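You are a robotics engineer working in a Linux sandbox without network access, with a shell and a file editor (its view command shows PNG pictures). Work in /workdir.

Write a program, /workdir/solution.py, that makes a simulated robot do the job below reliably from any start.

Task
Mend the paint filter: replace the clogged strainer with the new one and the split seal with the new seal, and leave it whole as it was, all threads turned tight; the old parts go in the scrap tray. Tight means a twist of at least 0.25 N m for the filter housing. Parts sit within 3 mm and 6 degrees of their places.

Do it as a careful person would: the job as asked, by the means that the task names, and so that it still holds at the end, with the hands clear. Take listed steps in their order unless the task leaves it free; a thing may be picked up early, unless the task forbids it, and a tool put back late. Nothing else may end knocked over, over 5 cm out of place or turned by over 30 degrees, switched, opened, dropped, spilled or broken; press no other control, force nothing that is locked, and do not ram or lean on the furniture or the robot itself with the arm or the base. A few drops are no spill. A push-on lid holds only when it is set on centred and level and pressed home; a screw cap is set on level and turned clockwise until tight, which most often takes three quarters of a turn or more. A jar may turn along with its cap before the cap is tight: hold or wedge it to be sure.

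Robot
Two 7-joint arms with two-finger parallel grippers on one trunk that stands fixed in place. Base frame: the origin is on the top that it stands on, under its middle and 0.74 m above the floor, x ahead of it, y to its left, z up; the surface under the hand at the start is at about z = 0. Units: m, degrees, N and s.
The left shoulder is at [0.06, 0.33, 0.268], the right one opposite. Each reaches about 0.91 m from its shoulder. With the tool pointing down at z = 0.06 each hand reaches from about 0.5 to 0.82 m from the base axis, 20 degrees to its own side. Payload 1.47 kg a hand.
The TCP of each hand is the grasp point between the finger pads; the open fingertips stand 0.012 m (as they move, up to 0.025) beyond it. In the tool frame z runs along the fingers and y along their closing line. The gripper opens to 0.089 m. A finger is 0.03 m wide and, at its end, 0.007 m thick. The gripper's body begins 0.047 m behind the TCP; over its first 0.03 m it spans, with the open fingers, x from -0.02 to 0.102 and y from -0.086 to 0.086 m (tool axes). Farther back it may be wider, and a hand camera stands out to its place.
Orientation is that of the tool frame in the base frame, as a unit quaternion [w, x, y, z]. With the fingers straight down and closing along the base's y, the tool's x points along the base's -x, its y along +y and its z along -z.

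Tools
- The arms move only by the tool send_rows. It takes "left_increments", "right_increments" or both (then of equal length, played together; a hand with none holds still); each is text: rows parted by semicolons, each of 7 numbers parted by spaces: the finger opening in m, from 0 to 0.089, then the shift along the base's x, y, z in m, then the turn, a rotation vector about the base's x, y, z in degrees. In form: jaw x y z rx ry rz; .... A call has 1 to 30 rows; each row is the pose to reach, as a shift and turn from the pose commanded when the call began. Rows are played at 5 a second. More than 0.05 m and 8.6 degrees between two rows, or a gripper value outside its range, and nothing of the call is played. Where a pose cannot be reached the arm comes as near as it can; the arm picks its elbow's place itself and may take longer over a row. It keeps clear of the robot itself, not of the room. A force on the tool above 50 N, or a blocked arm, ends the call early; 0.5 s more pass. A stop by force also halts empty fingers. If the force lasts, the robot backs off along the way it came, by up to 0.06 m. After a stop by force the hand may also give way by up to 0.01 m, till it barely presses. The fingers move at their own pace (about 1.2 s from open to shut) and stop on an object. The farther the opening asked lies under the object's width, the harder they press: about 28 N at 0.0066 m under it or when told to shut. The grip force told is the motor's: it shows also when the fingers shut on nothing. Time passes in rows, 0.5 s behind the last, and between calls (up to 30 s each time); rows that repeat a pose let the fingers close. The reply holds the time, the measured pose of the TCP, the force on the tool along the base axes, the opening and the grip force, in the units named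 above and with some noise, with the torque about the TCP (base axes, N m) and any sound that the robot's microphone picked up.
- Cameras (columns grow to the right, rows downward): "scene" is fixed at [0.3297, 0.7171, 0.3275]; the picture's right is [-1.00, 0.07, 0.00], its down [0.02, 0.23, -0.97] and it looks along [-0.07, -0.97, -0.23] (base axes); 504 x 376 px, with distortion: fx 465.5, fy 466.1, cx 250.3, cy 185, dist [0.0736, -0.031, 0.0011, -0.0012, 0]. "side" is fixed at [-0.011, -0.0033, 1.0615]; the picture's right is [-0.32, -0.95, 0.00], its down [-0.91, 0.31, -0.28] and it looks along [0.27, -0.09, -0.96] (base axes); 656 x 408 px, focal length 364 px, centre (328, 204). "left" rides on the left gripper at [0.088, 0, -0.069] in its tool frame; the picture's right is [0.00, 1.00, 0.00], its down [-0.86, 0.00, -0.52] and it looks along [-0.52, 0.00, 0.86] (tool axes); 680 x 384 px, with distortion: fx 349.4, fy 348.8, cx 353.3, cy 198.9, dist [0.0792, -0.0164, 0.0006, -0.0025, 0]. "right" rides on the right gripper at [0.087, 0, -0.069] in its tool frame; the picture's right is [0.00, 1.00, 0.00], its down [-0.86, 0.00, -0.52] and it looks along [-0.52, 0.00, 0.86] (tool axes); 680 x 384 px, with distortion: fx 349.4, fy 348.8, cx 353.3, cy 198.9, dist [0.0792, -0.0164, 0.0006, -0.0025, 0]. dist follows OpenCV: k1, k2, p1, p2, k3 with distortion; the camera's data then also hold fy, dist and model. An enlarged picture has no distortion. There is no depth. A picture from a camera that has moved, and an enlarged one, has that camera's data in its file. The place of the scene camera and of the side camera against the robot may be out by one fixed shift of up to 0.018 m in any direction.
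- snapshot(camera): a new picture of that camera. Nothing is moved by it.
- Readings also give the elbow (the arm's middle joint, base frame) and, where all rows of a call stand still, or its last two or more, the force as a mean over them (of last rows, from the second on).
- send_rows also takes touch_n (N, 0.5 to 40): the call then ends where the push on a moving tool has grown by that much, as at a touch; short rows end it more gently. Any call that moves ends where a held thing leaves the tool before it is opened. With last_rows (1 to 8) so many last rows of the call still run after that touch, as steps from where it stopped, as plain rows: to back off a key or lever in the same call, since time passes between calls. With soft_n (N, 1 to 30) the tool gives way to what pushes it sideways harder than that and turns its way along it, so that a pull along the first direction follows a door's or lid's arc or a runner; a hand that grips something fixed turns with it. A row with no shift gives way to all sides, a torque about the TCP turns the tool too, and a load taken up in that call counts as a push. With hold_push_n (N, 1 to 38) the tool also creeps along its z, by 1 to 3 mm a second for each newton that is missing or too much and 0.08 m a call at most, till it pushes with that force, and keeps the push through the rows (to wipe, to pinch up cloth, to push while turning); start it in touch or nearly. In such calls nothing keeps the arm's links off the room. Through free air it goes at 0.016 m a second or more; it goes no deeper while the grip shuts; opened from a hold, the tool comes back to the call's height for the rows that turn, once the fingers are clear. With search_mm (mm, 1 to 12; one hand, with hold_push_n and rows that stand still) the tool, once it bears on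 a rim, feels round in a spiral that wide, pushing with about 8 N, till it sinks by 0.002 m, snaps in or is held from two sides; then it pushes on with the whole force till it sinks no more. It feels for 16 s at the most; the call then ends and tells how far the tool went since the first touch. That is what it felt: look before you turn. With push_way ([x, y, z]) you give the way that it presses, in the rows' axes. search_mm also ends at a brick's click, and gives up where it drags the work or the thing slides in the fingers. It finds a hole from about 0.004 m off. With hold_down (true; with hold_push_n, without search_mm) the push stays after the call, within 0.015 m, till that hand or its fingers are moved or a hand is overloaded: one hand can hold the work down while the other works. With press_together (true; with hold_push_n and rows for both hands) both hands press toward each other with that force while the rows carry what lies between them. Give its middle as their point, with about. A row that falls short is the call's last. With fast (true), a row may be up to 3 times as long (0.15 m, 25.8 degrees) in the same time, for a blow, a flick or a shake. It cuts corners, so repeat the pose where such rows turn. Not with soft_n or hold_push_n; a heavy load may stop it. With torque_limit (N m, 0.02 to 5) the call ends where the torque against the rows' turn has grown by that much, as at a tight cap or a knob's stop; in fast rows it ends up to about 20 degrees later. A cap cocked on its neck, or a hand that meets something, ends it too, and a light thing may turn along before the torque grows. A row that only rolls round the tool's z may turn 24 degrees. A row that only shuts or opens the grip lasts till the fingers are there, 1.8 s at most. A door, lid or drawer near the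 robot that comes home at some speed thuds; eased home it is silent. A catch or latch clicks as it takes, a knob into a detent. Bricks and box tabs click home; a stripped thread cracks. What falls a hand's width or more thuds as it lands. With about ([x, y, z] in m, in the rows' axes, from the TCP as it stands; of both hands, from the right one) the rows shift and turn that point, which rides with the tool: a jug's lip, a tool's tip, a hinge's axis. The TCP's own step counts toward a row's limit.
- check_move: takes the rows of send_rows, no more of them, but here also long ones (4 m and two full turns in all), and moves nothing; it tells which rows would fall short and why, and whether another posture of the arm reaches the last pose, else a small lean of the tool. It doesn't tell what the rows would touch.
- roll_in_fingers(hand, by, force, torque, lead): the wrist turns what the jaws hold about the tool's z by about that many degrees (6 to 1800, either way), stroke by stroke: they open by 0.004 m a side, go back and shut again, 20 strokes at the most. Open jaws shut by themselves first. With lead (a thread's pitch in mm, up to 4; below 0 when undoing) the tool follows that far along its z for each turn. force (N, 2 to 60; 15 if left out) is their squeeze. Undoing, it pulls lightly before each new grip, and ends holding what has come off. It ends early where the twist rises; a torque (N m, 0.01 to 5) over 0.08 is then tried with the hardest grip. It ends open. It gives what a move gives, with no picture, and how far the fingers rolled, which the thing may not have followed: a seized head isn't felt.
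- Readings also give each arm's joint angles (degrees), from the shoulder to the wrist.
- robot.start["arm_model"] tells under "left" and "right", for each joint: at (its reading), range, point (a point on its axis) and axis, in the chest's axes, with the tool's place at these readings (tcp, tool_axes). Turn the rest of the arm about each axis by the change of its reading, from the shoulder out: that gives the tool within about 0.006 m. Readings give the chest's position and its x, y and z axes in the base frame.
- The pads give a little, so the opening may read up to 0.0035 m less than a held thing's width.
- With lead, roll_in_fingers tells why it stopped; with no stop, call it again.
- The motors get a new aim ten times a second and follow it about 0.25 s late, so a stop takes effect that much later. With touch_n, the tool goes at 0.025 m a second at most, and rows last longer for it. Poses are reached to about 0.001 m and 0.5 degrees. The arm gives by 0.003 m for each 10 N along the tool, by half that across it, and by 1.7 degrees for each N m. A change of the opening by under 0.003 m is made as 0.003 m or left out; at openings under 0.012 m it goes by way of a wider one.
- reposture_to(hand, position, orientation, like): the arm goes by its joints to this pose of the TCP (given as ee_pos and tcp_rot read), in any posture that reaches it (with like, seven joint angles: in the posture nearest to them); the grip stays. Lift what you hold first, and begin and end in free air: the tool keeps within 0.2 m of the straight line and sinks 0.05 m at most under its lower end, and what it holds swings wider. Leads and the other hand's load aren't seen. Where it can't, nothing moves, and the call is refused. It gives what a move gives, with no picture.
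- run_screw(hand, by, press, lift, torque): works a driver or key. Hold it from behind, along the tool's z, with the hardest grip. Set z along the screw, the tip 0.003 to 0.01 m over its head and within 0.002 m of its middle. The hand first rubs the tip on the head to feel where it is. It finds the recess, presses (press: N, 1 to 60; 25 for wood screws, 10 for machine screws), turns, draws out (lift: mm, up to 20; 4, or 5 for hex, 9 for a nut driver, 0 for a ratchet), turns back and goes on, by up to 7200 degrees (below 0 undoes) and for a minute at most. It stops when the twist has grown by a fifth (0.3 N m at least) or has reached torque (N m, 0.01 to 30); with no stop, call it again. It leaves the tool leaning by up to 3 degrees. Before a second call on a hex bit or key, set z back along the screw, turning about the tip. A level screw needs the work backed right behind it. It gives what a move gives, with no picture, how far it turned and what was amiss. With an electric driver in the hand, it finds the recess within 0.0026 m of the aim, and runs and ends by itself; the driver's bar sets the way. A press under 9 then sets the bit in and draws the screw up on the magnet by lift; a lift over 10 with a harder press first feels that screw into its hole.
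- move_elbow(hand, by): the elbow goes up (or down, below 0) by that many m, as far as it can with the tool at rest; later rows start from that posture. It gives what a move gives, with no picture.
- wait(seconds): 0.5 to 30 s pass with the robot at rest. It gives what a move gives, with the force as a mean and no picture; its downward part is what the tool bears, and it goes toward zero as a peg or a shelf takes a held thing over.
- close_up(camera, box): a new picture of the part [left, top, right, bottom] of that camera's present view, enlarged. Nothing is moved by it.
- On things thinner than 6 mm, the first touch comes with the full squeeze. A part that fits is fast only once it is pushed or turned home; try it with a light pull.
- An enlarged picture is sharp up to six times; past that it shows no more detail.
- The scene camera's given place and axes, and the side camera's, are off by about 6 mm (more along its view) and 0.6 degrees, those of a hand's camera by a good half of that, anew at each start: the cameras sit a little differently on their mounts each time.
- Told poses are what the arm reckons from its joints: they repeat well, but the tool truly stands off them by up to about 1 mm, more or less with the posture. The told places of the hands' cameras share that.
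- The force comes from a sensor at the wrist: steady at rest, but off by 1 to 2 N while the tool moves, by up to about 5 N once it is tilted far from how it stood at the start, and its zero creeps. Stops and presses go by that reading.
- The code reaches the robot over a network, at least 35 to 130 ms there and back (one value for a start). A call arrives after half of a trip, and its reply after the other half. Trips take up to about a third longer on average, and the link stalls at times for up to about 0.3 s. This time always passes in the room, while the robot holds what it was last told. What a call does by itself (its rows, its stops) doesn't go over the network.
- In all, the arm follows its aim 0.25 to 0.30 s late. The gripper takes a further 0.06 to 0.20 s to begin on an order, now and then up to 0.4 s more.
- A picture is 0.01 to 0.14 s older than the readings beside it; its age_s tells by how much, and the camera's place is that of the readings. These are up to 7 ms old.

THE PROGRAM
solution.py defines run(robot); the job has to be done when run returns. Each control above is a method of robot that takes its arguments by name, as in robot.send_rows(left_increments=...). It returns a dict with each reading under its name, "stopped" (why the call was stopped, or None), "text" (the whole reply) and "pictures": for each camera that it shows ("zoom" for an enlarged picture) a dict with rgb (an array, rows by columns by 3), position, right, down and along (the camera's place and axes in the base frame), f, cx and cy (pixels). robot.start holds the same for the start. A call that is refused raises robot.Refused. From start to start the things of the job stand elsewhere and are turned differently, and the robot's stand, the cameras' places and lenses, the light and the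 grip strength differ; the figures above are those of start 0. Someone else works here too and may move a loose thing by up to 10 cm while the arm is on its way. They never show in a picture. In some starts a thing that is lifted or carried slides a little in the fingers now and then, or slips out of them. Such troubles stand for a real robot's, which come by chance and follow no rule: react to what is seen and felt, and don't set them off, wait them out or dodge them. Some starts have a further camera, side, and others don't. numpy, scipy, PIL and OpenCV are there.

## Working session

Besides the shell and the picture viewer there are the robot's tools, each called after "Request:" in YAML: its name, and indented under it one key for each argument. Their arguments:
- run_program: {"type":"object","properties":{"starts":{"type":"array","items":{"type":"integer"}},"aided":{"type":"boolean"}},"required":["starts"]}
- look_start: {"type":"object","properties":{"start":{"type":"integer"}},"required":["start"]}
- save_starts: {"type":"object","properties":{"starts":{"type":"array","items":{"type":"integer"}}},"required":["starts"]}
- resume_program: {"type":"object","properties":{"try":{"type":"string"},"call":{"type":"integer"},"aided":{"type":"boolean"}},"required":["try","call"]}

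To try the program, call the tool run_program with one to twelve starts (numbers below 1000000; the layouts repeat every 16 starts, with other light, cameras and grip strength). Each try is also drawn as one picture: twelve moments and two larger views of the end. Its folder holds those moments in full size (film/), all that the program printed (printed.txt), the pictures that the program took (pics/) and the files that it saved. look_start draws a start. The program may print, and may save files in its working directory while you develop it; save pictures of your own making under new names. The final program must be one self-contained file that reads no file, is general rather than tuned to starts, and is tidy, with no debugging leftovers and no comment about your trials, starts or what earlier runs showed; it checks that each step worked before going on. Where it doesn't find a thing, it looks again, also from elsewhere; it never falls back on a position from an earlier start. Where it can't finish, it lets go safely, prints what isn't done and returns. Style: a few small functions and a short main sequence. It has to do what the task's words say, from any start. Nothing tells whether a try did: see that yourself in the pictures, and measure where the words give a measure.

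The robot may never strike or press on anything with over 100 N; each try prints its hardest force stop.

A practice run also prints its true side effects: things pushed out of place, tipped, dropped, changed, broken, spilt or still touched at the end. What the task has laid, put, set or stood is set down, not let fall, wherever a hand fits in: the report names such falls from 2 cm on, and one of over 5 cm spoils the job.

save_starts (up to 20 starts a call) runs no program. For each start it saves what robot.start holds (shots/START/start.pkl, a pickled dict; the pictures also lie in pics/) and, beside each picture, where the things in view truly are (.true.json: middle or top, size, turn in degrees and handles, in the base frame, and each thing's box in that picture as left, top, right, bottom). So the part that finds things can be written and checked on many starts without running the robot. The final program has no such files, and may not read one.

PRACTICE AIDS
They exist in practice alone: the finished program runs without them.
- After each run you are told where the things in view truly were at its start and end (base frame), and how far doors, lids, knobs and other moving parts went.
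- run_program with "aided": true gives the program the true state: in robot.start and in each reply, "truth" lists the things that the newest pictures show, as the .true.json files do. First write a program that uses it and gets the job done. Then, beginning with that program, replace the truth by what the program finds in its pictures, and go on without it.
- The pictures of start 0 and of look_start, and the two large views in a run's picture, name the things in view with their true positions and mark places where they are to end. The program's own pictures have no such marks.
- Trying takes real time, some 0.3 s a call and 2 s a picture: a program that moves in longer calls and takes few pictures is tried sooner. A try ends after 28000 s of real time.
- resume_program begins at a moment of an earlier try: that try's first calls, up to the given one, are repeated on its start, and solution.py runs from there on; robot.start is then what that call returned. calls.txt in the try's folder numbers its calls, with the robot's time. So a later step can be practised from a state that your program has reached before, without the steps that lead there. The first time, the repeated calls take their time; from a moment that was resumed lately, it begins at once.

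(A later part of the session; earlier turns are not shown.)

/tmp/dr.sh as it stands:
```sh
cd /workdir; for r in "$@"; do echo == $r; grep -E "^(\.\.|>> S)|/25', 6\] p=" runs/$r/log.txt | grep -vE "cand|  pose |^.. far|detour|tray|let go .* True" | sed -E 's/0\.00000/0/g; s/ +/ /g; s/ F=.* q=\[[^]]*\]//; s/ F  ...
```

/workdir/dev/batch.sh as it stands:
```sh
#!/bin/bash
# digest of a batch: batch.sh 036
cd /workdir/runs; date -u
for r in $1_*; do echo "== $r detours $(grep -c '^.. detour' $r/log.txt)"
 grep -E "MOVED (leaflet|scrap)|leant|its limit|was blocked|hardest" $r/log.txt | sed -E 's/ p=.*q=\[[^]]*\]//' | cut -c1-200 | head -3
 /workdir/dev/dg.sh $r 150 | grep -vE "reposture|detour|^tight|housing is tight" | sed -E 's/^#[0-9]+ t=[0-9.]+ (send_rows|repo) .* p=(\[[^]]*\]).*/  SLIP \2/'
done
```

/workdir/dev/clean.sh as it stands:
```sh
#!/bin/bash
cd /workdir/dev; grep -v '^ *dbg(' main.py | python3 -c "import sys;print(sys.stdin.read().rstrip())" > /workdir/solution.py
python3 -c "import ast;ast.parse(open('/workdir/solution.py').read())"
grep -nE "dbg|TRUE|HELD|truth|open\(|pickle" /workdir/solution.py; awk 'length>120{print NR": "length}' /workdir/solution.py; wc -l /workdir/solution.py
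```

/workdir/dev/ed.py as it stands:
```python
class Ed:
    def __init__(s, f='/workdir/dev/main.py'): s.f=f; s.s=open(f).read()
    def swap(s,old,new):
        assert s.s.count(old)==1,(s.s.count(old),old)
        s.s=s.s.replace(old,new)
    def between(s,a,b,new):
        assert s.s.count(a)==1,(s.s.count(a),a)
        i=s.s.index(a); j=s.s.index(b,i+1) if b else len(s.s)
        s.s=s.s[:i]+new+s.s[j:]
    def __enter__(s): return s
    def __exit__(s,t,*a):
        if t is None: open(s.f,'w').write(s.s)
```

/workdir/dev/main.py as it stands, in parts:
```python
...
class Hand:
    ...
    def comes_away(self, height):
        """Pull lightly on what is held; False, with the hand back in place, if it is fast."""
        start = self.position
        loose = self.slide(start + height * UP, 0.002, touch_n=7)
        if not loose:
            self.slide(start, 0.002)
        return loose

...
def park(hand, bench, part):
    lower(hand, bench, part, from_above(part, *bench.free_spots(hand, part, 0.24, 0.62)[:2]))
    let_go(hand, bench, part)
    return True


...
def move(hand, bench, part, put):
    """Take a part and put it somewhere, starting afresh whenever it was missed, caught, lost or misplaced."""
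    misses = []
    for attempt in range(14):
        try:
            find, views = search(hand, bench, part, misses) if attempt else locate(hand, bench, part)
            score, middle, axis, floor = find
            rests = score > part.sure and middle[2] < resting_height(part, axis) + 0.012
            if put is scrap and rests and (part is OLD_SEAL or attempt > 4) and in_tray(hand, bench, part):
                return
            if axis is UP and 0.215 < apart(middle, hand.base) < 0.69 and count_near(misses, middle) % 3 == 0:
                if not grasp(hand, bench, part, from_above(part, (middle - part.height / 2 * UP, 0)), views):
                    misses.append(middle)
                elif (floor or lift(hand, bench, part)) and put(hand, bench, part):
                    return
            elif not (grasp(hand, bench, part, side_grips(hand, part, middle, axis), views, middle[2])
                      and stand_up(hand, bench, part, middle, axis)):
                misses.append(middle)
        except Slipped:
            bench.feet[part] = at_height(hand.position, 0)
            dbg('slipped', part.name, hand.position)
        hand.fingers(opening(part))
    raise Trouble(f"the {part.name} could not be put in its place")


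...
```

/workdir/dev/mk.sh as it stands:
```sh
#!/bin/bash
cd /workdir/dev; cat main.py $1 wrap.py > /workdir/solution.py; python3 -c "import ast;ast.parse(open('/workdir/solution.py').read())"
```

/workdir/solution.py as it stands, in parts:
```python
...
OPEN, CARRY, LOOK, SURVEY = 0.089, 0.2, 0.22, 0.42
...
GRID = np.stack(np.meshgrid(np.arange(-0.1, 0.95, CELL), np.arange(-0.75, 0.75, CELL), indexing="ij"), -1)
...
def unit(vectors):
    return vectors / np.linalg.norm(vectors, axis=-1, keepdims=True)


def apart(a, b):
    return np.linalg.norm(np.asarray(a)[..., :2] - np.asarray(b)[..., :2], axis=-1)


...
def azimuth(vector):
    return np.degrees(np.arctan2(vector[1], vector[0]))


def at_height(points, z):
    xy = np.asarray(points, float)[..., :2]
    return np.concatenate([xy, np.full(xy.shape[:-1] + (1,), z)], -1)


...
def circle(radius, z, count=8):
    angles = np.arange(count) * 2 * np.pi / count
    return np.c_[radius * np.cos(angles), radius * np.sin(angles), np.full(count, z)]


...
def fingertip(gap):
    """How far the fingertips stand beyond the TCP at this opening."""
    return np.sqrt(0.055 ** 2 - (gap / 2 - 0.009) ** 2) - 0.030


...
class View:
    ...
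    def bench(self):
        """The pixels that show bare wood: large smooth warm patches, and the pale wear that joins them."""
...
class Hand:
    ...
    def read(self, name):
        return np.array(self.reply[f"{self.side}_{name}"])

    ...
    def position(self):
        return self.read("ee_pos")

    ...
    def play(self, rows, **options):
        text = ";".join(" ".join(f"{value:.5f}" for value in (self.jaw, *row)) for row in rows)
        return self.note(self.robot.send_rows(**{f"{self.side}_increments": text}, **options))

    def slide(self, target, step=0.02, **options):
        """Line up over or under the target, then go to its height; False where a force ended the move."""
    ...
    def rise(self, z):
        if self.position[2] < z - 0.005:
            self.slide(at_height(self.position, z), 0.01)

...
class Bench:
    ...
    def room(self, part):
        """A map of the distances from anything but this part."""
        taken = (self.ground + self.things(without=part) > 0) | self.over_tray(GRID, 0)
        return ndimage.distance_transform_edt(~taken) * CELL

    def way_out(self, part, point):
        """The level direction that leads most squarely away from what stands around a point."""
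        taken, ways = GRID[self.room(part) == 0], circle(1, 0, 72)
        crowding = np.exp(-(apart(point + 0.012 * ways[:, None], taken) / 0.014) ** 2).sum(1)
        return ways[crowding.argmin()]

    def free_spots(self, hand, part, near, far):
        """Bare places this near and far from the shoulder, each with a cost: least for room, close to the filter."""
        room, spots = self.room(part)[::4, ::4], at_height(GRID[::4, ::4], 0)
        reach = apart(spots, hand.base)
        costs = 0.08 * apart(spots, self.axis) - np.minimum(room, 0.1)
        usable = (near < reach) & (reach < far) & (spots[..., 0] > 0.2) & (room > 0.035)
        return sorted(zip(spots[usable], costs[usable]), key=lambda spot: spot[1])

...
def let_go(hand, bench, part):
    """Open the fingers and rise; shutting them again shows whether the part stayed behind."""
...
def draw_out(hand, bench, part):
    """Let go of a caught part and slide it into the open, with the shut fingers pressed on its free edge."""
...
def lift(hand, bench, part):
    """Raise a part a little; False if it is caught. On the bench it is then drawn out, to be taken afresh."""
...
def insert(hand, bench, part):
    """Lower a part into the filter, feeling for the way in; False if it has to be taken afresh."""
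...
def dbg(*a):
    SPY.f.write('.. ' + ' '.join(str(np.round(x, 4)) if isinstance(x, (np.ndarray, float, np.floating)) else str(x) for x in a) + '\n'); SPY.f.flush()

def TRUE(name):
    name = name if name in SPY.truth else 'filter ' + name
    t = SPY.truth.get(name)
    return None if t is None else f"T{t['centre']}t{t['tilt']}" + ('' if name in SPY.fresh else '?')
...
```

Request:
resume_program:
  try: "036_start120"
  call: 289
  aided: true

```text
start 120: the program ran to its end; ended at 811 s after 128 calls; force stops 0; side effects: none; picture: runs/048_start120/film.png
truly, at the start (base frame, m): new seal middle [0.45, 0.015, 0.005], turned -160.0 degrees; new strainer middle [0.423, 0.266, 0.035], turned 136.0 degrees; filter housing middle [0.375, 0.092, 0.117], turned -135.0 degrees; split seal middle [0.375, 0.092, 0.056], turned -135.0 degrees; scrap tray top [0.541, 0.207, 0.004], turned -31.0 degrees
truly, at the end (base frame, m): filter core middle [0.22, -0.07, 0.008], turned -136.0 degrees; new seal middle [0.397, -0.081, 0.005], turned -160.0 degrees; new strainer middle [0.423, 0.266, 0.035], turned 136.0 degrees; filter retainer middle [0.279, 0.23, 0.011], turned -123.0 degrees; filter housing middle [0.22, 0.01, 0.057], turned -51.0 degrees; clogged strainer middle [0.6, 0.209, 0.039], turned 169.0 degrees; split seal middle [0.512, 0.224, 0.009], turned -1.0 degrees; scrap tray top [0.541, 0.207, 0.004], turned -31.0 degrees; scrap tray middle [0.541, 0.207, 0.018], turned -31.0 degrees; leaflet middle [0.712, 0.062, 0.133], turned -133.0 degrees
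Stopped the new seal could not be put in its place
```

Request:
resume_program:
  try: "036_start120"
  call: 318
  aided: true

```text
start 120: the program ran to its end; ended at 945 s after 154 calls; force stops 0; side effects: none; picture: runs/049_start120/film.png
truly, at the start (base frame, m): new seal middle [0.45, 0.015, 0.005], turned -160.0 degrees; new strainer middle [0.423, 0.266, 0.035], turned 136.0 degrees; filter housing middle [0.375, 0.092, 0.117], turned -135.0 degrees; split seal middle [0.375, 0.092, 0.056], turned -135.0 degrees; scrap tray top [0.541, 0.207, 0.004], turned -31.0 degrees
truly, at the end (base frame, m): filter core middle [0.259, -0.11, 0.048], turned -163.0 degrees; new seal middle [0.44, 0.407, 0.005], turned 153.0 degrees; new strainer middle [0.423, 0.266, 0.035], turned 136.0 degrees; filter retainer middle [0.279, 0.23, 0.011], turned -123.0 degrees; filter housing middle [0.22, 0.01, 0.057], turned -51.0 degrees; clogged strainer middle [0.6, 0.209, 0.039], turned 169.0 degrees; split seal middle [0.512, 0.224, 0.009], turned -1.0 degrees; scrap tray top [0.541, 0.207, 0.004], turned -31.0 degrees; scrap tray middle [0.541, 0.207, 0.018], turned -31.0 degrees
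Stopped the new seal could not be put in its place
```

```bash
cd /workdir; /tmp/dr.sh 047_start120 048_start120 049_start120 | head -70
```

```text
== 047_start120
.. locate new seal guess [0.4497 0.0158 0. ] None 3 T[0.414, -0.074, 0.005]t0
.. near new seal 0.7087 [ 0.4151 -0.0733 0.0045] 0.0 0.0 T[0.414, -0.074, 0.005]t0
.. grasp new seal True off [3.7618 2.3682 1.8 ]
.. caught new seal [ 0.4192 -0.0715 0.0254]
.. pressed [ 0.3964 -0.0824 0.0334] -155.0 T[0.42, -0.072, 0.004]t0
.. slid [ 0.3616 -0.0995 0.0335] [0.8 0.3 4. ] None T[0.385, -0.089, 0.004]t0
.. near new seal 1.2909 [ 0.3849 -0.088 0.0045] 0.0 0.0 T[0.384, -0.089, 0.005]t0
.. grasp new seal True off [ 0.2735 -0.4596 0.5 ]
.. touch new seal 0.4
== 048_start120
.. locate new seal guess [ 0.4238 -0.0634 0. ] [ 0.4268 -0.0554 0. ] 3 T[0.427, -0.056, 0.005]t0
.. grasp new seal True off [-0.6 -0.1 0. ]
.. caught new seal [ 0.4267 -0.0556 0.0241]
.. pressed [ 0.4065 -0.0724 0.0336] -140.0 T[0.427, -0.056, 0.004]t0
.. slid [ 0.3781 -0.0978 0.0333] [0.9 0.4 4.4] None T[0.399, -0.082, 0.004]t0
.. near new seal 1.2817 [ 0.3972 -0.0799 0.0045] 0.0 0.0 T[0.397, -0.081, 0.005]t0
.. grasp new seal False off [ 0.5645 -0.1161 27.9 ]
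.. near new seal 1.289 [ 0.397 -0.0804 0.0045] 0.0 0.0 T[0.397, -0.081, 0.005]t0
.. grasp new seal False off [-0.182 0.4664 17.7818]
.. near new seal 1.2874 [ 0.3971 -0.0805 0.0045] 0.0 0.0 T[0.397, -0.081, 0.005]t0
.. grasp new seal False off [-0.2842 -0.6499 17.8818]
.. near new seal 1.29 [ 0.397 -0.0804 0.0045] 0.0 0.0 T[0.397, -0.081, 0.005]t0
.. grasp new seal False off [-0.1243 -0.1703 30.1 ]
>> Stopped the new seal could not be put in its place
== 049_start120
.. locate new seal guess [ 0.4268 -0.0552 0. ] [ 0.4138 -0.0566 0. ] 3 T[0.414, -0.058, 0.005]t0
.. grasp new seal True off [ 0.9 -0.4 0.5]
.. caught new seal [ 0.4152 -0.0576 0.0245]
.. pressed [ 0.3963 -0.0748 0.0334] -140.0 T[0.416, -0.058, 0.004]t0
.. slid [ 0.3669 -0.0998 0.0335] [0.8 0.8 5. ] None T[0.387, -0.083, 0.004]t0
.. near new seal 1.292 [ 0.3862 -0.0817 0.0045] 0.0 0.0 T[0.385, -0.083, 0.005]t0
.. grasp new seal False off [ 0.6075 -0.4629 23.3 ]
.. near new seal 1.2939 [ 0.3857 -0.0821 0.0045] 0.0 0.0 T[0.385, -0.083, 0.005]t0
.. slipped new seal [ 0.3853 -0.0769 0.0285]
.. near new seal 0.9055 [ 0.4015 -0.0654 0.0045] 0.0 0.0 T[0.401, -0.066, 0.005]t0
.. grasp new seal True off [4.2491 4.833 2.5 ]
.. caught new seal [ 0.4056 -0.0605 0.0266]
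.. pressed [ 0.3879 -0.0792 0.0333] -135.0 T[0.406, -0.061, 0.004]t0
.. slid [ 0.36 -0.1065 0.0335] [1. 0.9 5.2] None T[0.378, -0.088, 0.004]t0
.. near new seal 1.2937 [ 0.378 -0.0867 0.0045] 0.0 0.0 T[0.377, -0.088, 0.005]t0
.. grasp new seal True off [ 0.1257 -0.2005 -0.129 ]
.. tip new seal -15 0.0274 0.0035
.. touch new seal -0.0842
>> Stopped the new seal could not be put in its place
```

```bash
cd /workdir; grep -nE "^\.\. (grasp|slid|near|pressed|caught)|stopped|reposture|MOVED" runs/048_start120/log.txt | sed -E 's/0\.00000/0/g; s/ +/ /g' | cut -c1-260 | grep -vE "cand|pose " | awk '/reposture/{r=$0; next} {if(r) print r; r=""; print}' | head -60
```

```text
31:#12 t=573.1 reposture_to ['left', [0.4268, -0.055399999999999984, 0.22], [46.423651245699034, 12.195418593505075, 0.0, 103.12166578898099, 0.006976280228197887, 64.67673506279854, 150.00865843688766], [3.7873517599026265e-17, 0.6185214810571551, 0.785767890
37:.. grasp new seal True off [-0.6 -0.1 0. ] F [-0.5102 -0.4355 -0.1003]
38:#18 t=589.2 send_rows ['0 0 0 0.03000 -0.07092 -0.09010 -0.31455 /17', 7] p=[0.4263, -0.0554, 0.0361] F=[-0.3, -0.3, -1.2] Tz=-0.02 gap=0.0516 g=27.2 q=[47, 28, 0, 114, 0, 38, 150] stopped in row 10 (left hand): the force on the tool changed by as much as w
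40:.. caught new seal [ 0.4267 -0.0556 0.0241]
46:#24 t=604.3 send_rows ['0 -0.00012 0.00019 -0.06944 0.07089 0.09005 -0.06342 /25', 3] p=[0.4065, -0.0724, 0.0336] F=[0.1, -0.9, 0.7] Tz=-0.02 gap=0.0 g=20.1 q=[50, 28, 0, 114, 0, 38, 153] stopped in row 23 (left hand): the force on the tool changed by as mu
47:.. pressed [ 0.4065 -0.0724 0.0336] -140.0 T[0.427, -0.056, 0.004]t0
49:>> MOVED new seal [0.427, -0.056, 0.004] -> [0.399, -0.082, 0.004] yaw -160.0->-159.0
50:.. slid [ 0.3781 -0.0978 0.0333] [0.9 0.4 4.4] None T[0.399, -0.082, 0.004]t0
64:#44 t=635.5 reposture_to ['left', [0.40500000000000047, -0.05499999999999938, 0.22], [48.139085435588, 9.34740887261402, 0.0, 106.85520004809152, 0.006875616071189301, 63.79121000689651, -149.99610042599383], [-9.650807974244695e-18, -0.15760965497911664, -
70:.. near new seal 1.2817 [ 0.3972 -0.0799 0.0045] 0.0 0.0 T[0.397, -0.081, 0.005]t0
71:#47 t=647.3 reposture_to ['left', [0.3972355213284409, -0.07988385797033208, 0.22], [50.548822098501866, 11.958533010420034, 0.0, 103.43645519491025, 0.0069690598584897165, 64.59882919292282, -80.00357057445983], [2.5609374891297362e-17, 0.41823283103548886
74:#50 t=656.9 send_rows ['0.06100 0.00044 0.00002 -0.04920 0 0 -0.09614 /11', 6] p=[0.3978, -0.08, 0.0517] F=[-0.5, 0.2, 1.3] Tz=-0.04 gap=0.0609 g=0.1 q=[49, 26, 2, 114, -1, 40, -80] stopped in row 9 (left hand): the force on the tool changed by as much as w
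75:.. grasp new seal False off [ 0.5645 -0.1161 27.9 ] F [ 0.1788 0.4981 -1.3038]
89:#69 t=682.1 reposture_to ['left', [0.39500000000000046, -0.0799999999999994, 0.22], [50.75591761570323, 11.70212800558144, 0.0, 103.77632035322154, 0.006960199485000985, 64.51537129705147, 150.00869354365136], [3.9665003724455765e-17, 0.6477786697694728, 0.
95:.. near new seal 1.289 [ 0.397 -0.0804 0.0045] 0.0 0.0 T[0.397, -0.081, 0.005]t0
97:#73 t=700.2 reposture_to ['left', [0.3921819730986297, -0.0821663905925223, 0.22], [62.05080574473256, 8.736783840060358, 0.0, 112.1035795794717, -34.95950015928147, 59.7735939617897, -79.76526243265744], [-0.25488700224417876, 0.16773125949652068, -0.95125
100:#76 t=709.9 send_rows ['0.06100 -0.00012 0.00033 -0.04468 -0.06676 0.26341 -0.40036 /10', 6] p=[0.392, -0.0817, 0.0466] F=[0.6, -0.2, -0.1] Tz=0.05 gap=0.0609 g=0.1 q=[60, 26, -1, 118, -48, 41, -62] stopped in row 9 (left hand): the force on the tool chang
101:.. grasp new seal False off [-0.182 0.4664 17.7818] F [-0.3811 -0.3926 0.3327]
115:#95 t=735.6 reposture_to ['left', [0.39500000000000046, -0.0799999999999994, 0.22], [50.75591761570323, 11.70212800558144, 0.0, 103.77632035322154, 0.006960199485000985, 64.51537129705147, 150.00869354365136], [3.9665003724455765e-17, 0.6477786697694728, 0
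121:.. near new seal 1.2874 [ 0.3971 -0.0805 0.0045] 0.0 0.0 T[0.397, -0.081, 0.005]t0
123:#99 t=749.9 reposture_to ['left', [0.3922841599851524, -0.08225010861006508, 0.22], [62.051979399926, 8.743650798231204, 0.0, 112.10194612091836, -34.961127548879354, 59.76988576321575, 100.23916536905394], [-0.044943455527547735, 0.9512512425641977, 0.167
126:#102 t=759.8 send_rows ['0.06100 -0.00112 -0.00035 -0.04518 0.32307 -0.03516 -0.30894 /11', 6] p=[0.392, -0.0829, 0.0467] F=[-0.4, 0.2, 0.4] Tz=0.06 gap=0.0609 g=0.1 q=[60, 26, 0, 118, -48, 41, 118] stopped in row 10 (left hand): the force on the tool chan
127:.. grasp new seal False off [-0.2842 -0.6499 17.8818] F [-0.0661 -0.324 -0.5007]
141:#121 t=784.8 reposture_to ['left', [0.39500000000000046, -0.0799999999999994, 0.22], [50.751053467738934, 11.71067285237154, 0.0, 103.76500878007809, 0.006961435267090653, 64.5181371612648, -149.9961700067908], [-1.1026627372036887e-17, -0.1800784908712300
147:.. near new seal 1.29 [ 0.397 -0.0804 0.0045] 0.0 0.0 T[0.397, -0.081, 0.005]t0
148:#124 t=800.1 reposture_to ['left', [0.3970243201771606, -0.08042973228176273, 0.22], [50.61566393510903, 12.001238618826582, 0.0, 103.37976120144747, 0.006969108263161115, 64.61281965657427, 110.00826354308047], [5.3190689835390626e-17, 0.8686698870633404,
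151:#127 t=809.6 send_rows ['0.06100 0.00032 0.00037 -0.04880 -0.09953 -0.05676 0.05769 /11', 6] p=[0.3969, -0.0806, 0.0539] F=[-0.8, 1.0, 0.5] Tz=-0.02 gap=0.0609 g=0.0 q=[52, 25, -2, 115, 1, 40, 109] stopped in row 8 (left hand): the force on the tool change
152:.. grasp new seal False off [-0.1243 -0.1703 30.1 ] F [ 0.4491 -1.1929 -0.5151]
```

View /workdir/runs/048_start120/film.png

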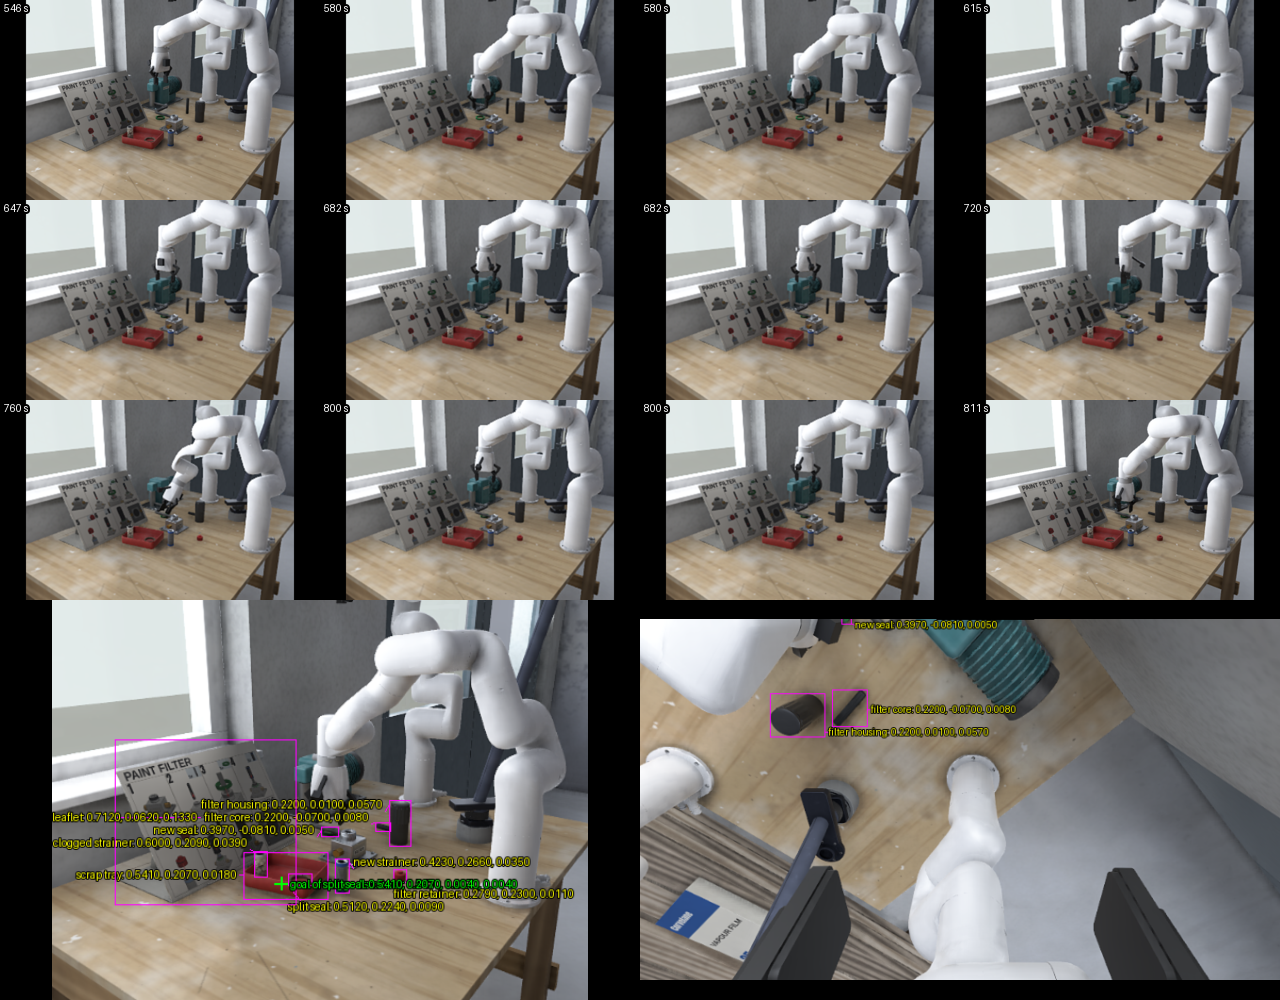

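```bash
cd /workdir/dev; cat > /tmp/e.py <<'E'
import sys; sys.path.insert(0,'/workdir/dev')
from ed import Ed
with Ed() as e:
    e.between('    def way_out(self, part, point):','    def free_spots(','''    def way_out(self, part, point):
        """Ever longer level shifts from a point, which lead step by step away from what stands around it."""
        taken, steps, shifts = GRID[self.room(part) == 0], circle(0.003, 0, 36), [np.zeros(3)]
        for _ in range(25):
            crowding = np.exp(-(apart(point + shifts[-1] + 4 * steps[:, None], taken) / 0.014) ** 2).sum(1)
            shifts.append(shifts[-1] + steps[crowding.argmin()])
        return shifts[1:]

''')
    e.between('def draw_out(','def lift(','''def draw_out(hand, bench, part):
    """Let go of a caught part and slide it into the open, with the shut fingers pressed on its free edge."""
    shifts = bench.way_out(part, hand.position)
    edge = at_height(hand.position, fingertip(0)) + part.radius * unit(shifts[0])
    let_go(hand, bench, part)
    hand.slide(at_height(edge, hand.position[2]))
    hand.slide(edge, 0.003, touch_n=3)
    dbg('pressed', hand.position, azimuth(shifts[0]), shifts[-1], TRUE(part.name))
    hand.play([[*shift, 0, 0, 0] for shift in shifts], hold_push_n=4, touch_n=10)
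    dbg('slid', hand.position, hand.read('contact_force'), hand.reply['stopped'], TRUE(part.name))
    hand.rise(LOOK)


''')
E
python3 /tmp/e.py; ./mk.sh res120.py; sed -i "s/for attempt in range(14):/for attempt in range(5):/" ../solution.py
```

```text
(no output)
```

Request:
resume_program:
  try: "036_start120"
  call: 289
  aided: true

```text
start 120: the program ran to its end; ended at 714 s after 81 calls; force stops 0; side effects: none; picture: runs/050_start120/film.png
truly, at the start (base frame, m): new seal middle [0.45, 0.015, 0.005], turned -160.0 degrees; new strainer middle [0.423, 0.266, 0.035], turned 136.0 degrees; filter housing middle [0.375, 0.092, 0.117], turned -135.0 degrees; split seal middle [0.375, 0.092, 0.056], turned -135.0 degrees; scrap tray top [0.541, 0.207, 0.004], turned -31.0 degrees
truly, at the end (base frame, m): filter core middle [0.259, -0.11, 0.048], turned -163.0 degrees; new seal middle [0.376, 0.091, 0.056], turned -152.0 degrees; new strainer middle [0.423, 0.266, 0.035], turned 136.0 degrees; filter retainer middle [0.279, 0.23, 0.011], turned -123.0 degrees; filter housing middle [0.22, 0.01, 0.057], turned -51.0 degrees; clogged strainer middle [0.6, 0.209, 0.039], turned 169.0 degrees; split seal middle [0.512, 0.224, 0.009], turned -1.0 degrees; scrap tray top [0.541, 0.207, 0.004], turned -31.0 degrees; scrap tray middle [0.541, 0.207, 0.018], turned -31.0 degrees; leaflet middle [0.712, 0.062, 0.133], turned -133.0 degrees
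```

Request:
resume_program:
  try: "036_start120"
  call: 318
  aided: true

```text
start 120: the program ran to its end; ended at 770 s after 78 calls; force stops 0; side effects: none; picture: runs/051_start120/film.png
truly, at the start (base frame, m): new seal middle [0.45, 0.015, 0.005], turned -160.0 degrees; new strainer middle [0.423, 0.266, 0.035], turned 136.0 degrees; filter housing middle [0.375, 0.092, 0.117], turned -135.0 degrees; split seal middle [0.375, 0.092, 0.056], turned -135.0 degrees; scrap tray top [0.541, 0.207, 0.004], turned -31.0 degrees
truly, at the end (base frame, m): filter core middle [0.259, -0.11, 0.048], turned -163.0 degrees; new seal middle [0.376, 0.093, 0.056], turned -124.0 degrees; new strainer middle [0.423, 0.266, 0.035], turned 136.0 degrees; filter retainer middle [0.279, 0.23, 0.011], turned -123.0 degrees; filter housing middle [0.22, 0.01, 0.057], turned -51.0 degrees; clogged strainer middle [0.6, 0.209, 0.039], turned 169.0 degrees; split seal middle [0.512, 0.224, 0.009], turned -1.0 degrees; scrap tray top [0.541, 0.207, 0.004], turned -31.0 degrees; scrap tray middle [0.541, 0.207, 0.018], turned -31.0 degrees; leaflet middle [0.712, 0.062, 0.133], turned -133.0 degrees
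```

Request:
resume_program:
  try: "036_start120"
  call: 374
  aided: true

```text
start 120: the program ran to its end; ended at 882 s after 82 calls; force stops 0; side effects: none; picture: runs/052_start120/film.png
truly, at the start (base frame, m): new seal middle [0.45, 0.015, 0.005], turned -160.0 degrees; new strainer middle [0.423, 0.266, 0.035], turned 136.0 degrees; filter housing middle [0.375, 0.092, 0.117], turned -135.0 degrees; split seal middle [0.375, 0.092, 0.056], turned -135.0 degrees; scrap tray top [0.541, 0.207, 0.004], turned -31.0 degrees
truly, at the end (base frame, m): filter core middle [0.259, -0.11, 0.048], turned -163.0 degrees; new seal middle [0.376, 0.092, 0.056], turned -149.0 degrees; new strainer middle [0.423, 0.266, 0.035], turned 136.0 degrees; filter retainer middle [0.279, 0.23, 0.011], turned -123.0 degrees; filter housing middle [0.22, 0.01, 0.057], turned -51.0 degrees; clogged strainer middle [0.6, 0.209, 0.039], turned 169.0 degrees; split seal middle [0.512, 0.224, 0.009], turned -1.0 degrees; scrap tray top [0.541, 0.207, 0.004], turned -31.0 degrees; scrap tray middle [0.541, 0.207, 0.018], turned -31.0 degrees; leaflet middle [0.712, 0.062, 0.133], turned -133.0 degrees
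```

```bash
cd /workdir; /tmp/dr.sh 050_start120 051_start120 052_start120 | head -70
```

```text
== 050_start120
.. locate new seal guess [ 0.4238 -0.0634 0. ] [ 0.4266 -0.055 0. ] 3 T[0.427, -0.056, 0.005]t0
.. grasp new seal True off [-0. -0.1 0.4]
.. caught new seal [ 0.4271 -0.0559 0.0243]
.. pressed [ 0.4081 -0.0728 0.0335] -140.0 [-0.0669 -0.0298 0. ] T[0.428, -0.057, 0.004]t0
.. slid [ 0.3422 -0.1028 0.0333] [ 1. -0.3 3.8] None T[0.362, -0.087, 0.004]t0
.. near new seal 1.2947 [ 0.361 -0.0863 0.0045] 0.0 0.0 T[0.361, -0.087, 0.005]t0
.. grasp new seal True off [-0.1694 -0.1362 0.5 ]
.. touch new seal 19.2
.. searched new seal [-0.1 -0.6 -0.1]
.. touch new seal [ 0. -0.8 -0.2]
== 051_start120
.. locate new seal guess [ 0.4268 -0.0552 0. ] [ 0.4138 -0.0568 0. ] 3 T[0.414, -0.058, 0.005]t0
.. grasp new seal True off [ 0.2 -0.3 0.2]
.. caught new seal [ 0.4148 -0.057 0.0242]
.. pressed [ 0.3958 -0.0734 0.0335] -140.0 [-0.0663 -0.029 0. ] T[0.414, -0.058, 0.004]t0
.. slid [ 0.3304 -0.103 0.0335] [ 0.7 -0.3 2.8] None T[0.349, -0.088, 0.004]t0
.. near new seal 1.2928 [ 0.3487 -0.0868 0.0045] 0.0 0.0 T[0.348, -0.087, 0.005]t0
.. grasp new seal True off [0.2368 0.2054 0. ]
.. touch new seal 0.1
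== 052_start120
.. locate new seal guess [ 0.4173 -0.0509 0. ] [ 0.4219 -0.0447 0. ] 3 T[0.422, -0.045, 0.005]t0
.. grasp new seal True off [-0.1 -0. -0.1]
.. caught new seal [ 0.422 -0.0449 0.0238]
.. pressed [ 0.4448 -0.0324 0.0334] 30.0 [0.0346 0.0525 0. ] T[0.422, -0.046, 0.004]t0
.. slid [0.4801 0.0188 0.0334] [ 0.4 -1.7 4.1] None T[0.457, 0.005, 0.005]t0
.. near new seal 1.291 [0.4559 0.007 0.0045] 0.0 0.0 T[0.457, 0.006, 0.005]t0
.. grasp new seal True off [ 0.6878 -0.0484 0.9 ]
.. touch new seal 0.8
```

```bash
cd /workdir/dev; cat > /tmp/e.py <<'E'
import sys; sys.path.insert(0,'/workdir/dev')
from ed import Ed
with Ed() as e:
    e.between('def lift(','def park(','''def lift(hand, bench, part):
    """Try a part on the bench with a light pull; False if it was caught and had to be drawn out."""
    if apart(hand.position, bench.axis) < 0.06 or hand.comes_away(0.03):
        return True
    dbg('caught', part.name, hand.position)
    draw_out(hand, bench, part)
    return False


''')
    e.swap("elif (floor or lift(hand, bench, part)) and put(hand, bench, part):","elif lift(hand, bench, part) and put(hand, bench, part):")
    e.swap("            score, middle, axis, floor = find\n","            score, middle, axis, _ = find\n")
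E
python3 /tmp/e.py; cp main.py main_v10.py; ./clean.sh; cat steps.py; cat dg.sh; cat slipper.py; ./mk.sh steps.py; df -h /workdir | tail -1
```

```text
1000 /workdir/solution.py

# ---- practice: name the steps in the log ----
_move = move
def move(hand, bench, part, put):
    dbg('STEP', part.name, put.__name__)
    _move(hand, bench, part, put)
#!/bin/bash
# digest of the steps with trouble only
/workdir/dev/st.sh $1 ${2:-130} | grep -vE "poses|^.. far|tray|sight|ratio|let go .* True|locate" | sed -E 's/^\.\. //; s/off \[.*//; s/([0-9]\.[0-9]{3})[0-9]/\1/g; s/([0-9]{2}\.)[0-9]{3}/\1/g' | awk '/^STEP/{if(bad)printf "%s",buf; buf="";bad=0} {if($0~/^slipped|^touch/){}else if($0~/^grasp .* True/)sub(/\n$/," G\n",buf); else buf=buf $0 "\n"; if($0~/INJECTED|slipped|False|searched|Stopped|near|REFUSED|short/)bad=1} END{if(bad)printf "%s",buf}'

# ---- practice: let parts fall at a random moment of a carry ----
_SLIP = {'at': None, 'done': set()}
_lower, _play, _swing, _move = lower, Hand.play, Hand.swing, move
def _fall(hand, way):
    keep = hand.jaw; hand.jaw = min(float(hand.read('finger_gap')) + 0.012, OPEN); _SLIP['at'] = None
    _play(hand, [[*(way * (k + 1) * 0.02), 0, 0, 0] for k in range(3)]); hand.jaw = 0; _play(hand, [[0] * 6] * 3)
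    dbg('INJECTED', hand.position)
    raise Slipped
def lower(hand, bench, part, poses, near=0.02):
    if _SLIP['want'] and _SLIP['step'] not in _SLIP['done']:
        _SLIP['done'].add(_SLIP['step']); _SLIP['at'] = float(hand.reply['clock']) + _SLIP['rng'].uniform(0.8, 10.5)
    try: return _lower(hand, bench, part, poses, near)
    finally: _SLIP['at'] = None
def _p(self, rows, **o):
    if _SLIP['at'] is not None:
        n = int((_SLIP['at'] - float(self.reply['clock'])) / 0.2)
        if n < len(rows):
            if n > 0: _play(self, rows[:n], **o)
            _fall(self, np.zeros(3))
    return _play(self, rows, **o)
def _s(self, point, aim, joints):
    if _SLIP['at'] is not None and _SLIP['at'] - float(self.reply['clock']) < 2.5 and apart(point, self.position) > 0.07:
        way = unit(point - self.position); f = np.clip((_SLIP['at'] - float(self.reply['clock'])) / 2.5, 0.05, 1)
        _swing(self, self.position + f * (point - 0.06 * way - self.position), aim, joints)
        _fall(self, way)
    return _swing(self, point, aim, joints)
Hand.play, Hand.swing = _p, _s
def move(hand, bench, part, put):
    if 'rng' not in _SLIP: _SLIP['rng'] = np.random.default_rng(int(abs(hand.robot.start['pictures']['left']['position'][0]) * 1e6) + int(_time.time()))
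    _SLIP['step'] = (part.name, put.__name__); _SLIP['want'] = _SLIP['rng'].random() < CHANCE
    dbg('STEP', *_SLIP['step'])
    _move(hand, bench, part, put)
CHANCE = 0.5
/dev/vda        252G  5.3G   76G   7% /
```

Request:
run_program:
  starts: [132,133,134,135,136,137,138,139,140,141,142,143]
  aided: true

```text
start 132: the program ran to its end; ended at 920 s after 396 calls; force stops 0; side effects: none; picture: runs/053_start132/film.png
truly, at the start (base frame, m): new seal middle [0.514, 0.173, 0.005], turned 148.0 degrees; new strainer middle [0.415, 0.195, 0.035], turned 124.0 degrees; filter housing middle [0.375, 0.092, 0.117], turned -135.0 degrees; split seal middle [0.375, 0.092, 0.056], turned -135.0 degrees; scrap tray top [0.38, 0.379, 0.004], turned -35.0 degrees; leaflet middle [0.715, 0.08, 0.133], turned -120.0 degrees; scrap tray middle [0.38, 0.379, 0.018], turned -35.0 degrees
truly, at the end (base frame, m): new seal middle [0.375, 0.091, 0.056], turned 106.0 degrees; new strainer middle [0.375, 0.092, 0.106], turned 44.0 degrees; filter housing middle [0.375, 0.092, 0.117], turned -34.0 degrees; clogged strainer middle [0.326, 0.38, 0.039], turned 30.0 degrees; split seal middle [0.409, 0.356, 0.009], turned 47.0 degrees; scrap tray top [0.38, 0.379, 0.004], turned -35.0 degrees
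The housing is tight: its twist rose to 0.5 N m after 1080 degrees.

start 133: the program ran to its end; ended at 834 s after 361 calls; force stops 0; side effects: none; picture: runs/053_start133/film.png
truly, at the start (base frame, m): new seal middle [0.282, 0.211, 0.005], turned -27.0 degrees; new strainer middle [0.528, 0.148, 0.035], turned -92.0 degrees; filter housing middle [0.375, 0.092, 0.117], turned -135.0 degrees; split seal middle [0.375, 0.092, 0.056], turned -135.0 degrees; scrap tray top [0.424, 0.398, 0.004], turned -25.0 degrees; scrap tray middle [0.424, 0.398, 0.018], turned -25.0 degrees
truly, at the end (base frame, m): new seal middle [0.376, 0.092, 0.056], turned -35.0 degrees; new strainer middle [0.375, 0.091, 0.106], turned -87.0 degrees; filter housing middle [0.375, 0.092, 0.117], turned -25.0 degrees; clogged strainer middle [0.369, 0.384, 0.039], turned -158.0 degrees; split seal middle [0.455, 0.383, 0.009], turned -61.0 degrees; scrap tray top [0.424, 0.398, 0.004], turned -25.0 degrees; leaflet middle [0.645, 0.071, 0.133], turned -134.0 degrees
The housing is tight: its twist rose to 0.5 N m after 1070 degrees.

start 134: the program ran to its end; ended at 856 s after 357 calls; force stops 0; side effects: none; picture: runs/053_start134/film.png
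truly, at the start (base frame, m): new seal middle [0.166, -0.197, 0.005], turned -152.0 degrees; new strainer middle [0.362, -0.073, 0.035], turned -121.0 degrees; filter housing middle [0.25, -0.22, 0.117], turned -90.0 degrees; split seal middle [0.25, -0.22, 0.056], turned -90.0 degrees; scrap tray top [0.16, 0.12, 0.004], turned -90.0 degrees; leaflet middle [0.533, -0.11, 0.133], turned -81.0 degrees; scrap tray middle [0.16, 0.12, 0.018], turned -90.0 degrees
truly, at the end (base frame, m): new seal middle [0.25, -0.22, 0.056], turned 76.0 degrees; new strainer middle [0.249, -0.22, 0.106], turned 32.0 degrees; filter retainer middle [0.25, -0.219, 0.152], turned -89.0 degrees; filter housing middle [0.25, -0.22, 0.117], turned 67.0 degrees; clogged strainer middle [0.198, 0.164, 0.039], turned -145.0 degrees; split seal middle [0.158, 0.084, 0.009], turned 132.0 degrees; scrap tray top [0.16, 0.12, 0.004], turned -90.0 degrees; leaflet middle [0.533, -0.11, 0.133], turned -81.0 degrees
The housing is tight: its twist rose to 0.5 N m after 1079 degrees.

start 135: the program ran to its end; ended at 1123 s after 482 calls; force stops 0; side effects: none; picture: runs/053_start135/film.png
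truly, at the start (base frame, m): new seal middle [0.37, 0.21, 0.005], turned -18.0 degrees; new strainer middle [0.466, 0.002, 0.035], turned 56.0 degrees; filter housing middle [0.375, 0.092, 0.117], turned -135.0 degrees; split seal middle [0.375, 0.092, 0.056], turned -135.0 degrees; scrap tray top [0.551, 0.396, 0.004], turned -135.0 degrees; leaflet middle [0.722, 0.12, 0.133], turned -135.0 degrees
truly, at the end (base frame, m): new seal middle [0.376, 0.091, 0.056], turned -43.0 degrees; new strainer middle [0.376, 0.092, 0.106], turned -122.0 degrees; filter retainer middle [0.375, 0.093, 0.152], turned 144.0 degrees; filter housing middle [0.375, 0.092, 0.117], turned -48.0 degrees; clogged strainer middle [0.557, 0.447, 0.039], turned 95.0 degrees; split seal middle [0.527, 0.375, 0.009], turned 60.0 degrees; scrap tray top [0.551, 0.396, 0.004], turned -135.0 degrees
The housing is tight: its twist rose to 0.5 N m after 1070 degrees.

start 136: the program ran to its end; ended at 823 s after 352 calls; force stops 0; side effects: none; picture: runs/053_start136/film.png
truly, at the start (base frame, m): new seal middle [0.45, 0.015, 0.005], turned -160.0 degrees; new strainer middle [0.423, 0.266, 0.035], turned 136.0 degrees; filter housing middle [0.375, 0.092, 0.117], turned -135.0 degrees; split seal middle [0.375, 0.092, 0.056], turned -135.0 degrees; scrap tray top [0.541, 0.207, 0.004], turned -31.0 degrees; leaflet middle [0.712, 0.062, 0.133], turned -133.0 degrees; scrap tray middle [0.541, 0.207, 0.018], turned -31.0 degrees
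truly, at the end (base frame, m): new seal middle [0.375, 0.092, 0.056], turned -159.0 degrees; new strainer middle [0.374, 0.092, 0.106], turned 79.0 degrees; filter retainer middle [0.375, 0.091, 0.152], turned -146.0 degrees; filter housing middle [0.375, 0.092, 0.117], turned -25.0 degrees; clogged strainer middle [0.592, 0.209, 0.039], turned -30.0 degrees; split seal middle [0.512, 0.228, 0.009], turned 20.0 degrees; scrap tray top [0.541, 0.207, 0.004], turned -31.0 degrees
The housing is tight: its twist rose to 0.5 N m after 1071 degrees.

start 137: the program ran to its end; ended at 839 s after 348 calls; force stops 0; side effects: none; picture: runs/053_start137/film.png
truly, at the start (base frame, m): new seal middle [0.409, 0.12, 0.005], turned -58.0 degrees; new strainer middle [0.451, 0.044, 0.035], turned -110.0 degrees; filter housing middle [0.52, 0.05, 0.117], turned 0.0 degrees; split seal middle [0.52, 0.05, 0.056], turned 0.0 degrees; scrap tray top [0.18, -0.04, 0.004], turned 0.0 degrees; leaflet middle [0.402, 0.332, 0.133], turned -3.0 degrees; scrap tray middle [0.18, -0.04, 0.018], turned 0.0 degrees
truly, at the end (base frame, m): new seal middle [0.52, 0.048, 0.056], turned -27.0 degrees; new strainer middle [0.521, 0.049, 0.106], turned -86.0 degrees; filter retainer middle [0.521, 0.049, 0.152], turned -6.0 degrees; filter housing middle [0.52, 0.05, 0.117], turned 48.0 degrees; clogged strainer middle [0.14, -0.008, 0.039], turned -56.0 degrees; split seal middle [0.214, -0.039, 0.009], turned 157.0 degrees; scrap tray top [0.18, -0.04, 0.004], turned 0.0 degrees
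The housing is tight: its twist rose to 0.5 N m after 1080 degrees.

start 138: the program ran to its end; ended at 931 s after 423 calls; force stops 0; side effects: none; picture: runs/053_start138/film.png
truly, at the start (base frame, m): new seal middle [0.219, -0.035, 0.005], turned 63.0 degrees; new strainer middle [0.319, -0.189, 0.035], turned 66.0 degrees; filter housing middle [0.25, -0.22, 0.117], turned -90.0 degrees; split seal middle [0.25, -0.22, 0.056], turned -90.0 degrees; scrap tray top [0.16, 0.12, 0.004], turned -90.0 degrees; leaflet middle [0.509, -0.142, 0.133], turned -85.0 degrees
truly, at the end (base frame, m): new seal middle [0.25, -0.221, 0.056], turned -125.0 degrees; new strainer middle [0.25, -0.221, 0.106], turned -22.0 degrees; filter housing middle [0.25, -0.22, 0.117], turned 160.0 degrees; clogged strainer middle [0.196, 0.166, 0.039], turned -131.0 degrees; split seal middle [0.158, 0.085, 0.009], turned 143.0 degrees; scrap tray top [0.16, 0.12, 0.004], turned -90.0 degrees; leaflet middle [0.509, -0.142, 0.133], turned -85.0 degrees
The housing is tight: its twist rose to 0.5 N m after 1079 degrees.

start 139: the program ran to its end; ended at 830 s after 346 calls; force stops 0; side effects: none; picture: runs/053_start139/film.png
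truly, at the start (base frame, m): new seal middle [0.382, 0.05, 0.005], turned 55.0 degrees; new strainer middle [0.376, -0.23, 0.035], turned 21.0 degrees; filter housing middle [0.403, -0.12, 0.117], turned -45.0 degrees; split seal middle [0.403, -0.12, 0.056], turned -45.0 degrees; scrap tray top [0.214, -0.035, 0.004], turned -59.0 degrees; leaflet middle [0.465, 0.2, 0.133], turned -50.0 degrees; scrap tray middle [0.214, -0.035, 0.018], turned -59.0 degrees
truly, at the end (base frame, m): new seal middle [0.403, -0.121, 0.056], turned 23.0 degrees; new strainer middle [0.403, -0.12, 0.106], turned -141.0 degrees; filter housing middle [0.403, -0.12, 0.117], turned 138.0 degrees; clogged strainer middle [0.221, 0.02, 0.039], turned -136.0 degrees; split seal middle [0.233, -0.065, 0.009], turned 62.0 degrees; scrap tray top [0.214, -0.035, 0.004], turned -59.0 degrees
The housing is tight: its twist rose to 0.5 N m after 1080 degrees.

start 140: the program ran to its end; ended at 882 s after 376 calls; force stops 0; side effects: none; picture: runs/053_start140/film.png
truly, at the start (base frame, m): new seal middle [0.33, -0.036, 0.005], turned -1.0 degrees; new strainer middle [0.37, -0.148, 0.035], turned -133.0 degrees; filter housing middle [0.3, -0.17, 0.117], turned -90.0 degrees; split seal middle [0.3, -0.17, 0.056], turned -90.0 degrees; scrap tray top [0.154, 0.035, 0.004], turned -7.0 degrees; leaflet middle [0.517, 0.075, 0.133], turned -86.0 degrees
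truly, at the end (base frame, m): new seal middle [0.299, -0.171, 0.055], turned -22.0 degrees; new strainer middle [0.299, -0.171, 0.106], turned -171.0 degrees; filter housing middle [0.3, -0.17, 0.117], turned -1.0 degrees; clogged strainer middle [0.113, 0.072, 0.039], turned -3.0 degrees; split seal middle [0.188, 0.031, 0.009], turned 68.0 degrees; scrap tray top [0.154, 0.035, 0.004], turned -7.0 degrees
The housing is tight: its twist rose to 0.5 N m after 1097 degrees.

start 141: the program ran to its end; ended at 796 s after 344 calls; force stops 0; side effects: none; picture: runs/053_start141/film.png
truly, at the start (base frame, m): new seal middle [0.374, 0.039, 0.005], turned -134.0 degrees; new strainer middle [0.607, -0.044, 0.035], turned -73.0 degrees; filter housing middle [0.57, 0.05, 0.117], turned 0.0 degrees; split seal middle [0.57, 0.05, 0.056], turned 0.0 degrees; scrap tray top [0.385, -0.113, 0.004], turned -24.0 degrees; scrap tray middle [0.385, -0.113, 0.018], turned -24.0 degrees; leaflet middle [0.488, 0.335, 0.133], turned -3.0 degrees
truly, at the end (base frame, m): new seal middle [0.569, 0.049, 0.056], turned -40.0 degrees; new strainer middle [0.57, 0.049, 0.106], turned -87.0 degrees; filter housing middle [0.57, 0.05, 0.117], turned -129.0 degrees; clogged strainer middle [0.414, -0.158, 0.039], turned 5.0 degrees; split seal middle [0.355, -0.101, 0.009], turned 153.0 degrees; scrap tray top [0.385, -0.113, 0.004], turned -24.0 degrees; leaflet middle [0.488, 0.335, 0.133], turned -3.0 degrees
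The housing is tight: its twist rose to 0.5 N m after 1080 degrees.

start 142: the program ran to its end; ended at 920 s after 394 calls; force stops 0; side effects: none; picture: runs/053_start142/film.png
truly, at the start (base frame, m): new seal middle [0.556, 0.144, 0.005], turned -56.0 degrees; new strainer middle [0.335, -0.177, 0.035], turned -99.0 degrees; filter housing middle [0.52, 0.05, 0.117], turned 0.0 degrees; split seal middle [0.52, 0.05, 0.056], turned 0.0 degrees; scrap tray top [0.18, -0.04, 0.004], turned 0.0 degrees; leaflet middle [0.421, 0.341, 0.133], turned -1.0 degrees; scrap tray middle [0.18, -0.04, 0.018], turned 0.0 degrees
truly, at the end (base frame, m): new seal middle [0.521, 0.05, 0.056], turned 33.0 degrees; new strainer middle [0.521, 0.05, 0.106], turned 2.0 degrees; filter housing middle [0.52, 0.05, 0.117], turned -90.0 degrees; clogged strainer middle [0.228, -0.006, 0.039], turned 37.0 degrees; split seal middle [0.148, -0.044, 0.009], turned -55.0 degrees; scrap tray top [0.18, -0.04, 0.004], turned 0.0 degrees
The housing is tight: its twist rose to 0.5 N m after 1070 degrees.

start 143: the program ran to its end; ended at 811 s after 346 calls; force stops 0; side effects: none; picture: runs/053_start143/film.png
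truly, at the start (base frame, m): new seal middle [0.339, 0.068, 0.005], turned 24.0 degrees; new strainer middle [0.434, 0.14, 0.035], turned -127.0 degrees; filter housing middle [0.47, 0.05, 0.117], turned 0.0 degrees; split seal middle [0.47, 0.05, 0.056], turned 0.0 degrees; scrap tray top [0.176, -0.072, 0.004], turned -18.0 degrees; leaflet middle [0.358, 0.327, 0.133], turned 5.0 degrees
truly, at the end (base frame, m): new seal middle [0.469, 0.05, 0.056], turned 43.0 degrees; new strainer middle [0.469, 0.05, 0.106], turned -74.0 degrees; filter retainer middle [0.469, 0.051, 0.152], turned 0.0 degrees; filter housing middle [0.47, 0.05, 0.117], turned 78.0 degrees; clogged strainer middle [0.145, -0.024, 0.039], turned -103.0 degrees; split seal middle [0.21, -0.081, 0.009], turned 165.0 degrees; scrap tray top [0.176, -0.072, 0.004], turned -18.0 degrees; leaflet middle [0.358, 0.327, 0.133], turned 5.0 degrees
The housing is tight: its twist rose to 0.5 N m after 1080 degrees.
```

```bash
cd /workdir; dev/batch.sh 053; grep -c caught runs/053_*/log.txt
```

```text
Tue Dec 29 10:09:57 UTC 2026
== 053_start132 detours 16
STEP core insert G
searched core [ 2.707 1.619 -0.4 ]
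STEP retainer insert G
  SLIP [0.281, 0.232, 0.110]
near retainer 0.981 [0.261 0.214 0.008 ] 0.0 0.0 T[0.261, 0.215, 0.011]t0 G
== 053_start133 detours 14
STEP core insert G
searched core [ 0.183 -0.654 0.1 ]
== 053_start134 detours 11
== 053_start135 detours 12
STEP core insert G
searched core [-0.417 -0.233 0.6 ]
STEP new strainer insert G
  SLIP [0.425, -0.009, 0.263]
near new strainer 0.651 [0.473 0.074 0.015] 87. 52. T[0.474, 0.073, 0.013]t90 G
tip new strainer 72 0.064 0.003
near new strainer 0.297 [ 0.189 -0.178 0.035 ] 0.0 0.0 T[0.188, -0.18, 0.035]t0 G
near new strainer 0.386 [0.376 0.094 0.106 ] 0.0 0.0 T[0.376, 0.093, 0.106]t0 G
== 053_start136 detours 6
== 053_start137 detours 1
STEP core insert G
searched core [-0.575 0.414 0.4 ]
== 053_start138 detours 32
STEP new seal insert
grasp new seal False 
near new seal 1.295 [ 0.306 -0.011 0.004] 0.0 0.0 T[0.307, -0.011, 0.005]t0 G
== 053_start139 detours 2
== 053_start140 detours 27
STEP core insert G
searched core [ 1.786 -0.349 -0.4 ]
== 053_start141 detours 0
== 053_start142 detours 1
STEP core insert G
searched core [ 0.196 -0.134 0. ]
STEP retainer insert
grasp retainer False 
near retainer 1.005 [0.370 0.128 0.008 ] 0.0 0.0 T[0.371, 0.129, 0.011]t0 G
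== 053_start143 detours 1
runs/053_start132/log.txt:0
runs/053_start133/log.txt:0
runs/053_start134/log.txt:0
runs/053_start135/log.txt:0
runs/053_start136/log.txt:0
runs/053_start137/log.txt:0
runs/053_start138/log.txt:0
runs/053_start139/log.txt:0
runs/053_start140/log.txt:0
runs/053_start141/log.txt:0
runs/053_start142/log.txt:0
runs/053_start143/log.txt:0
```

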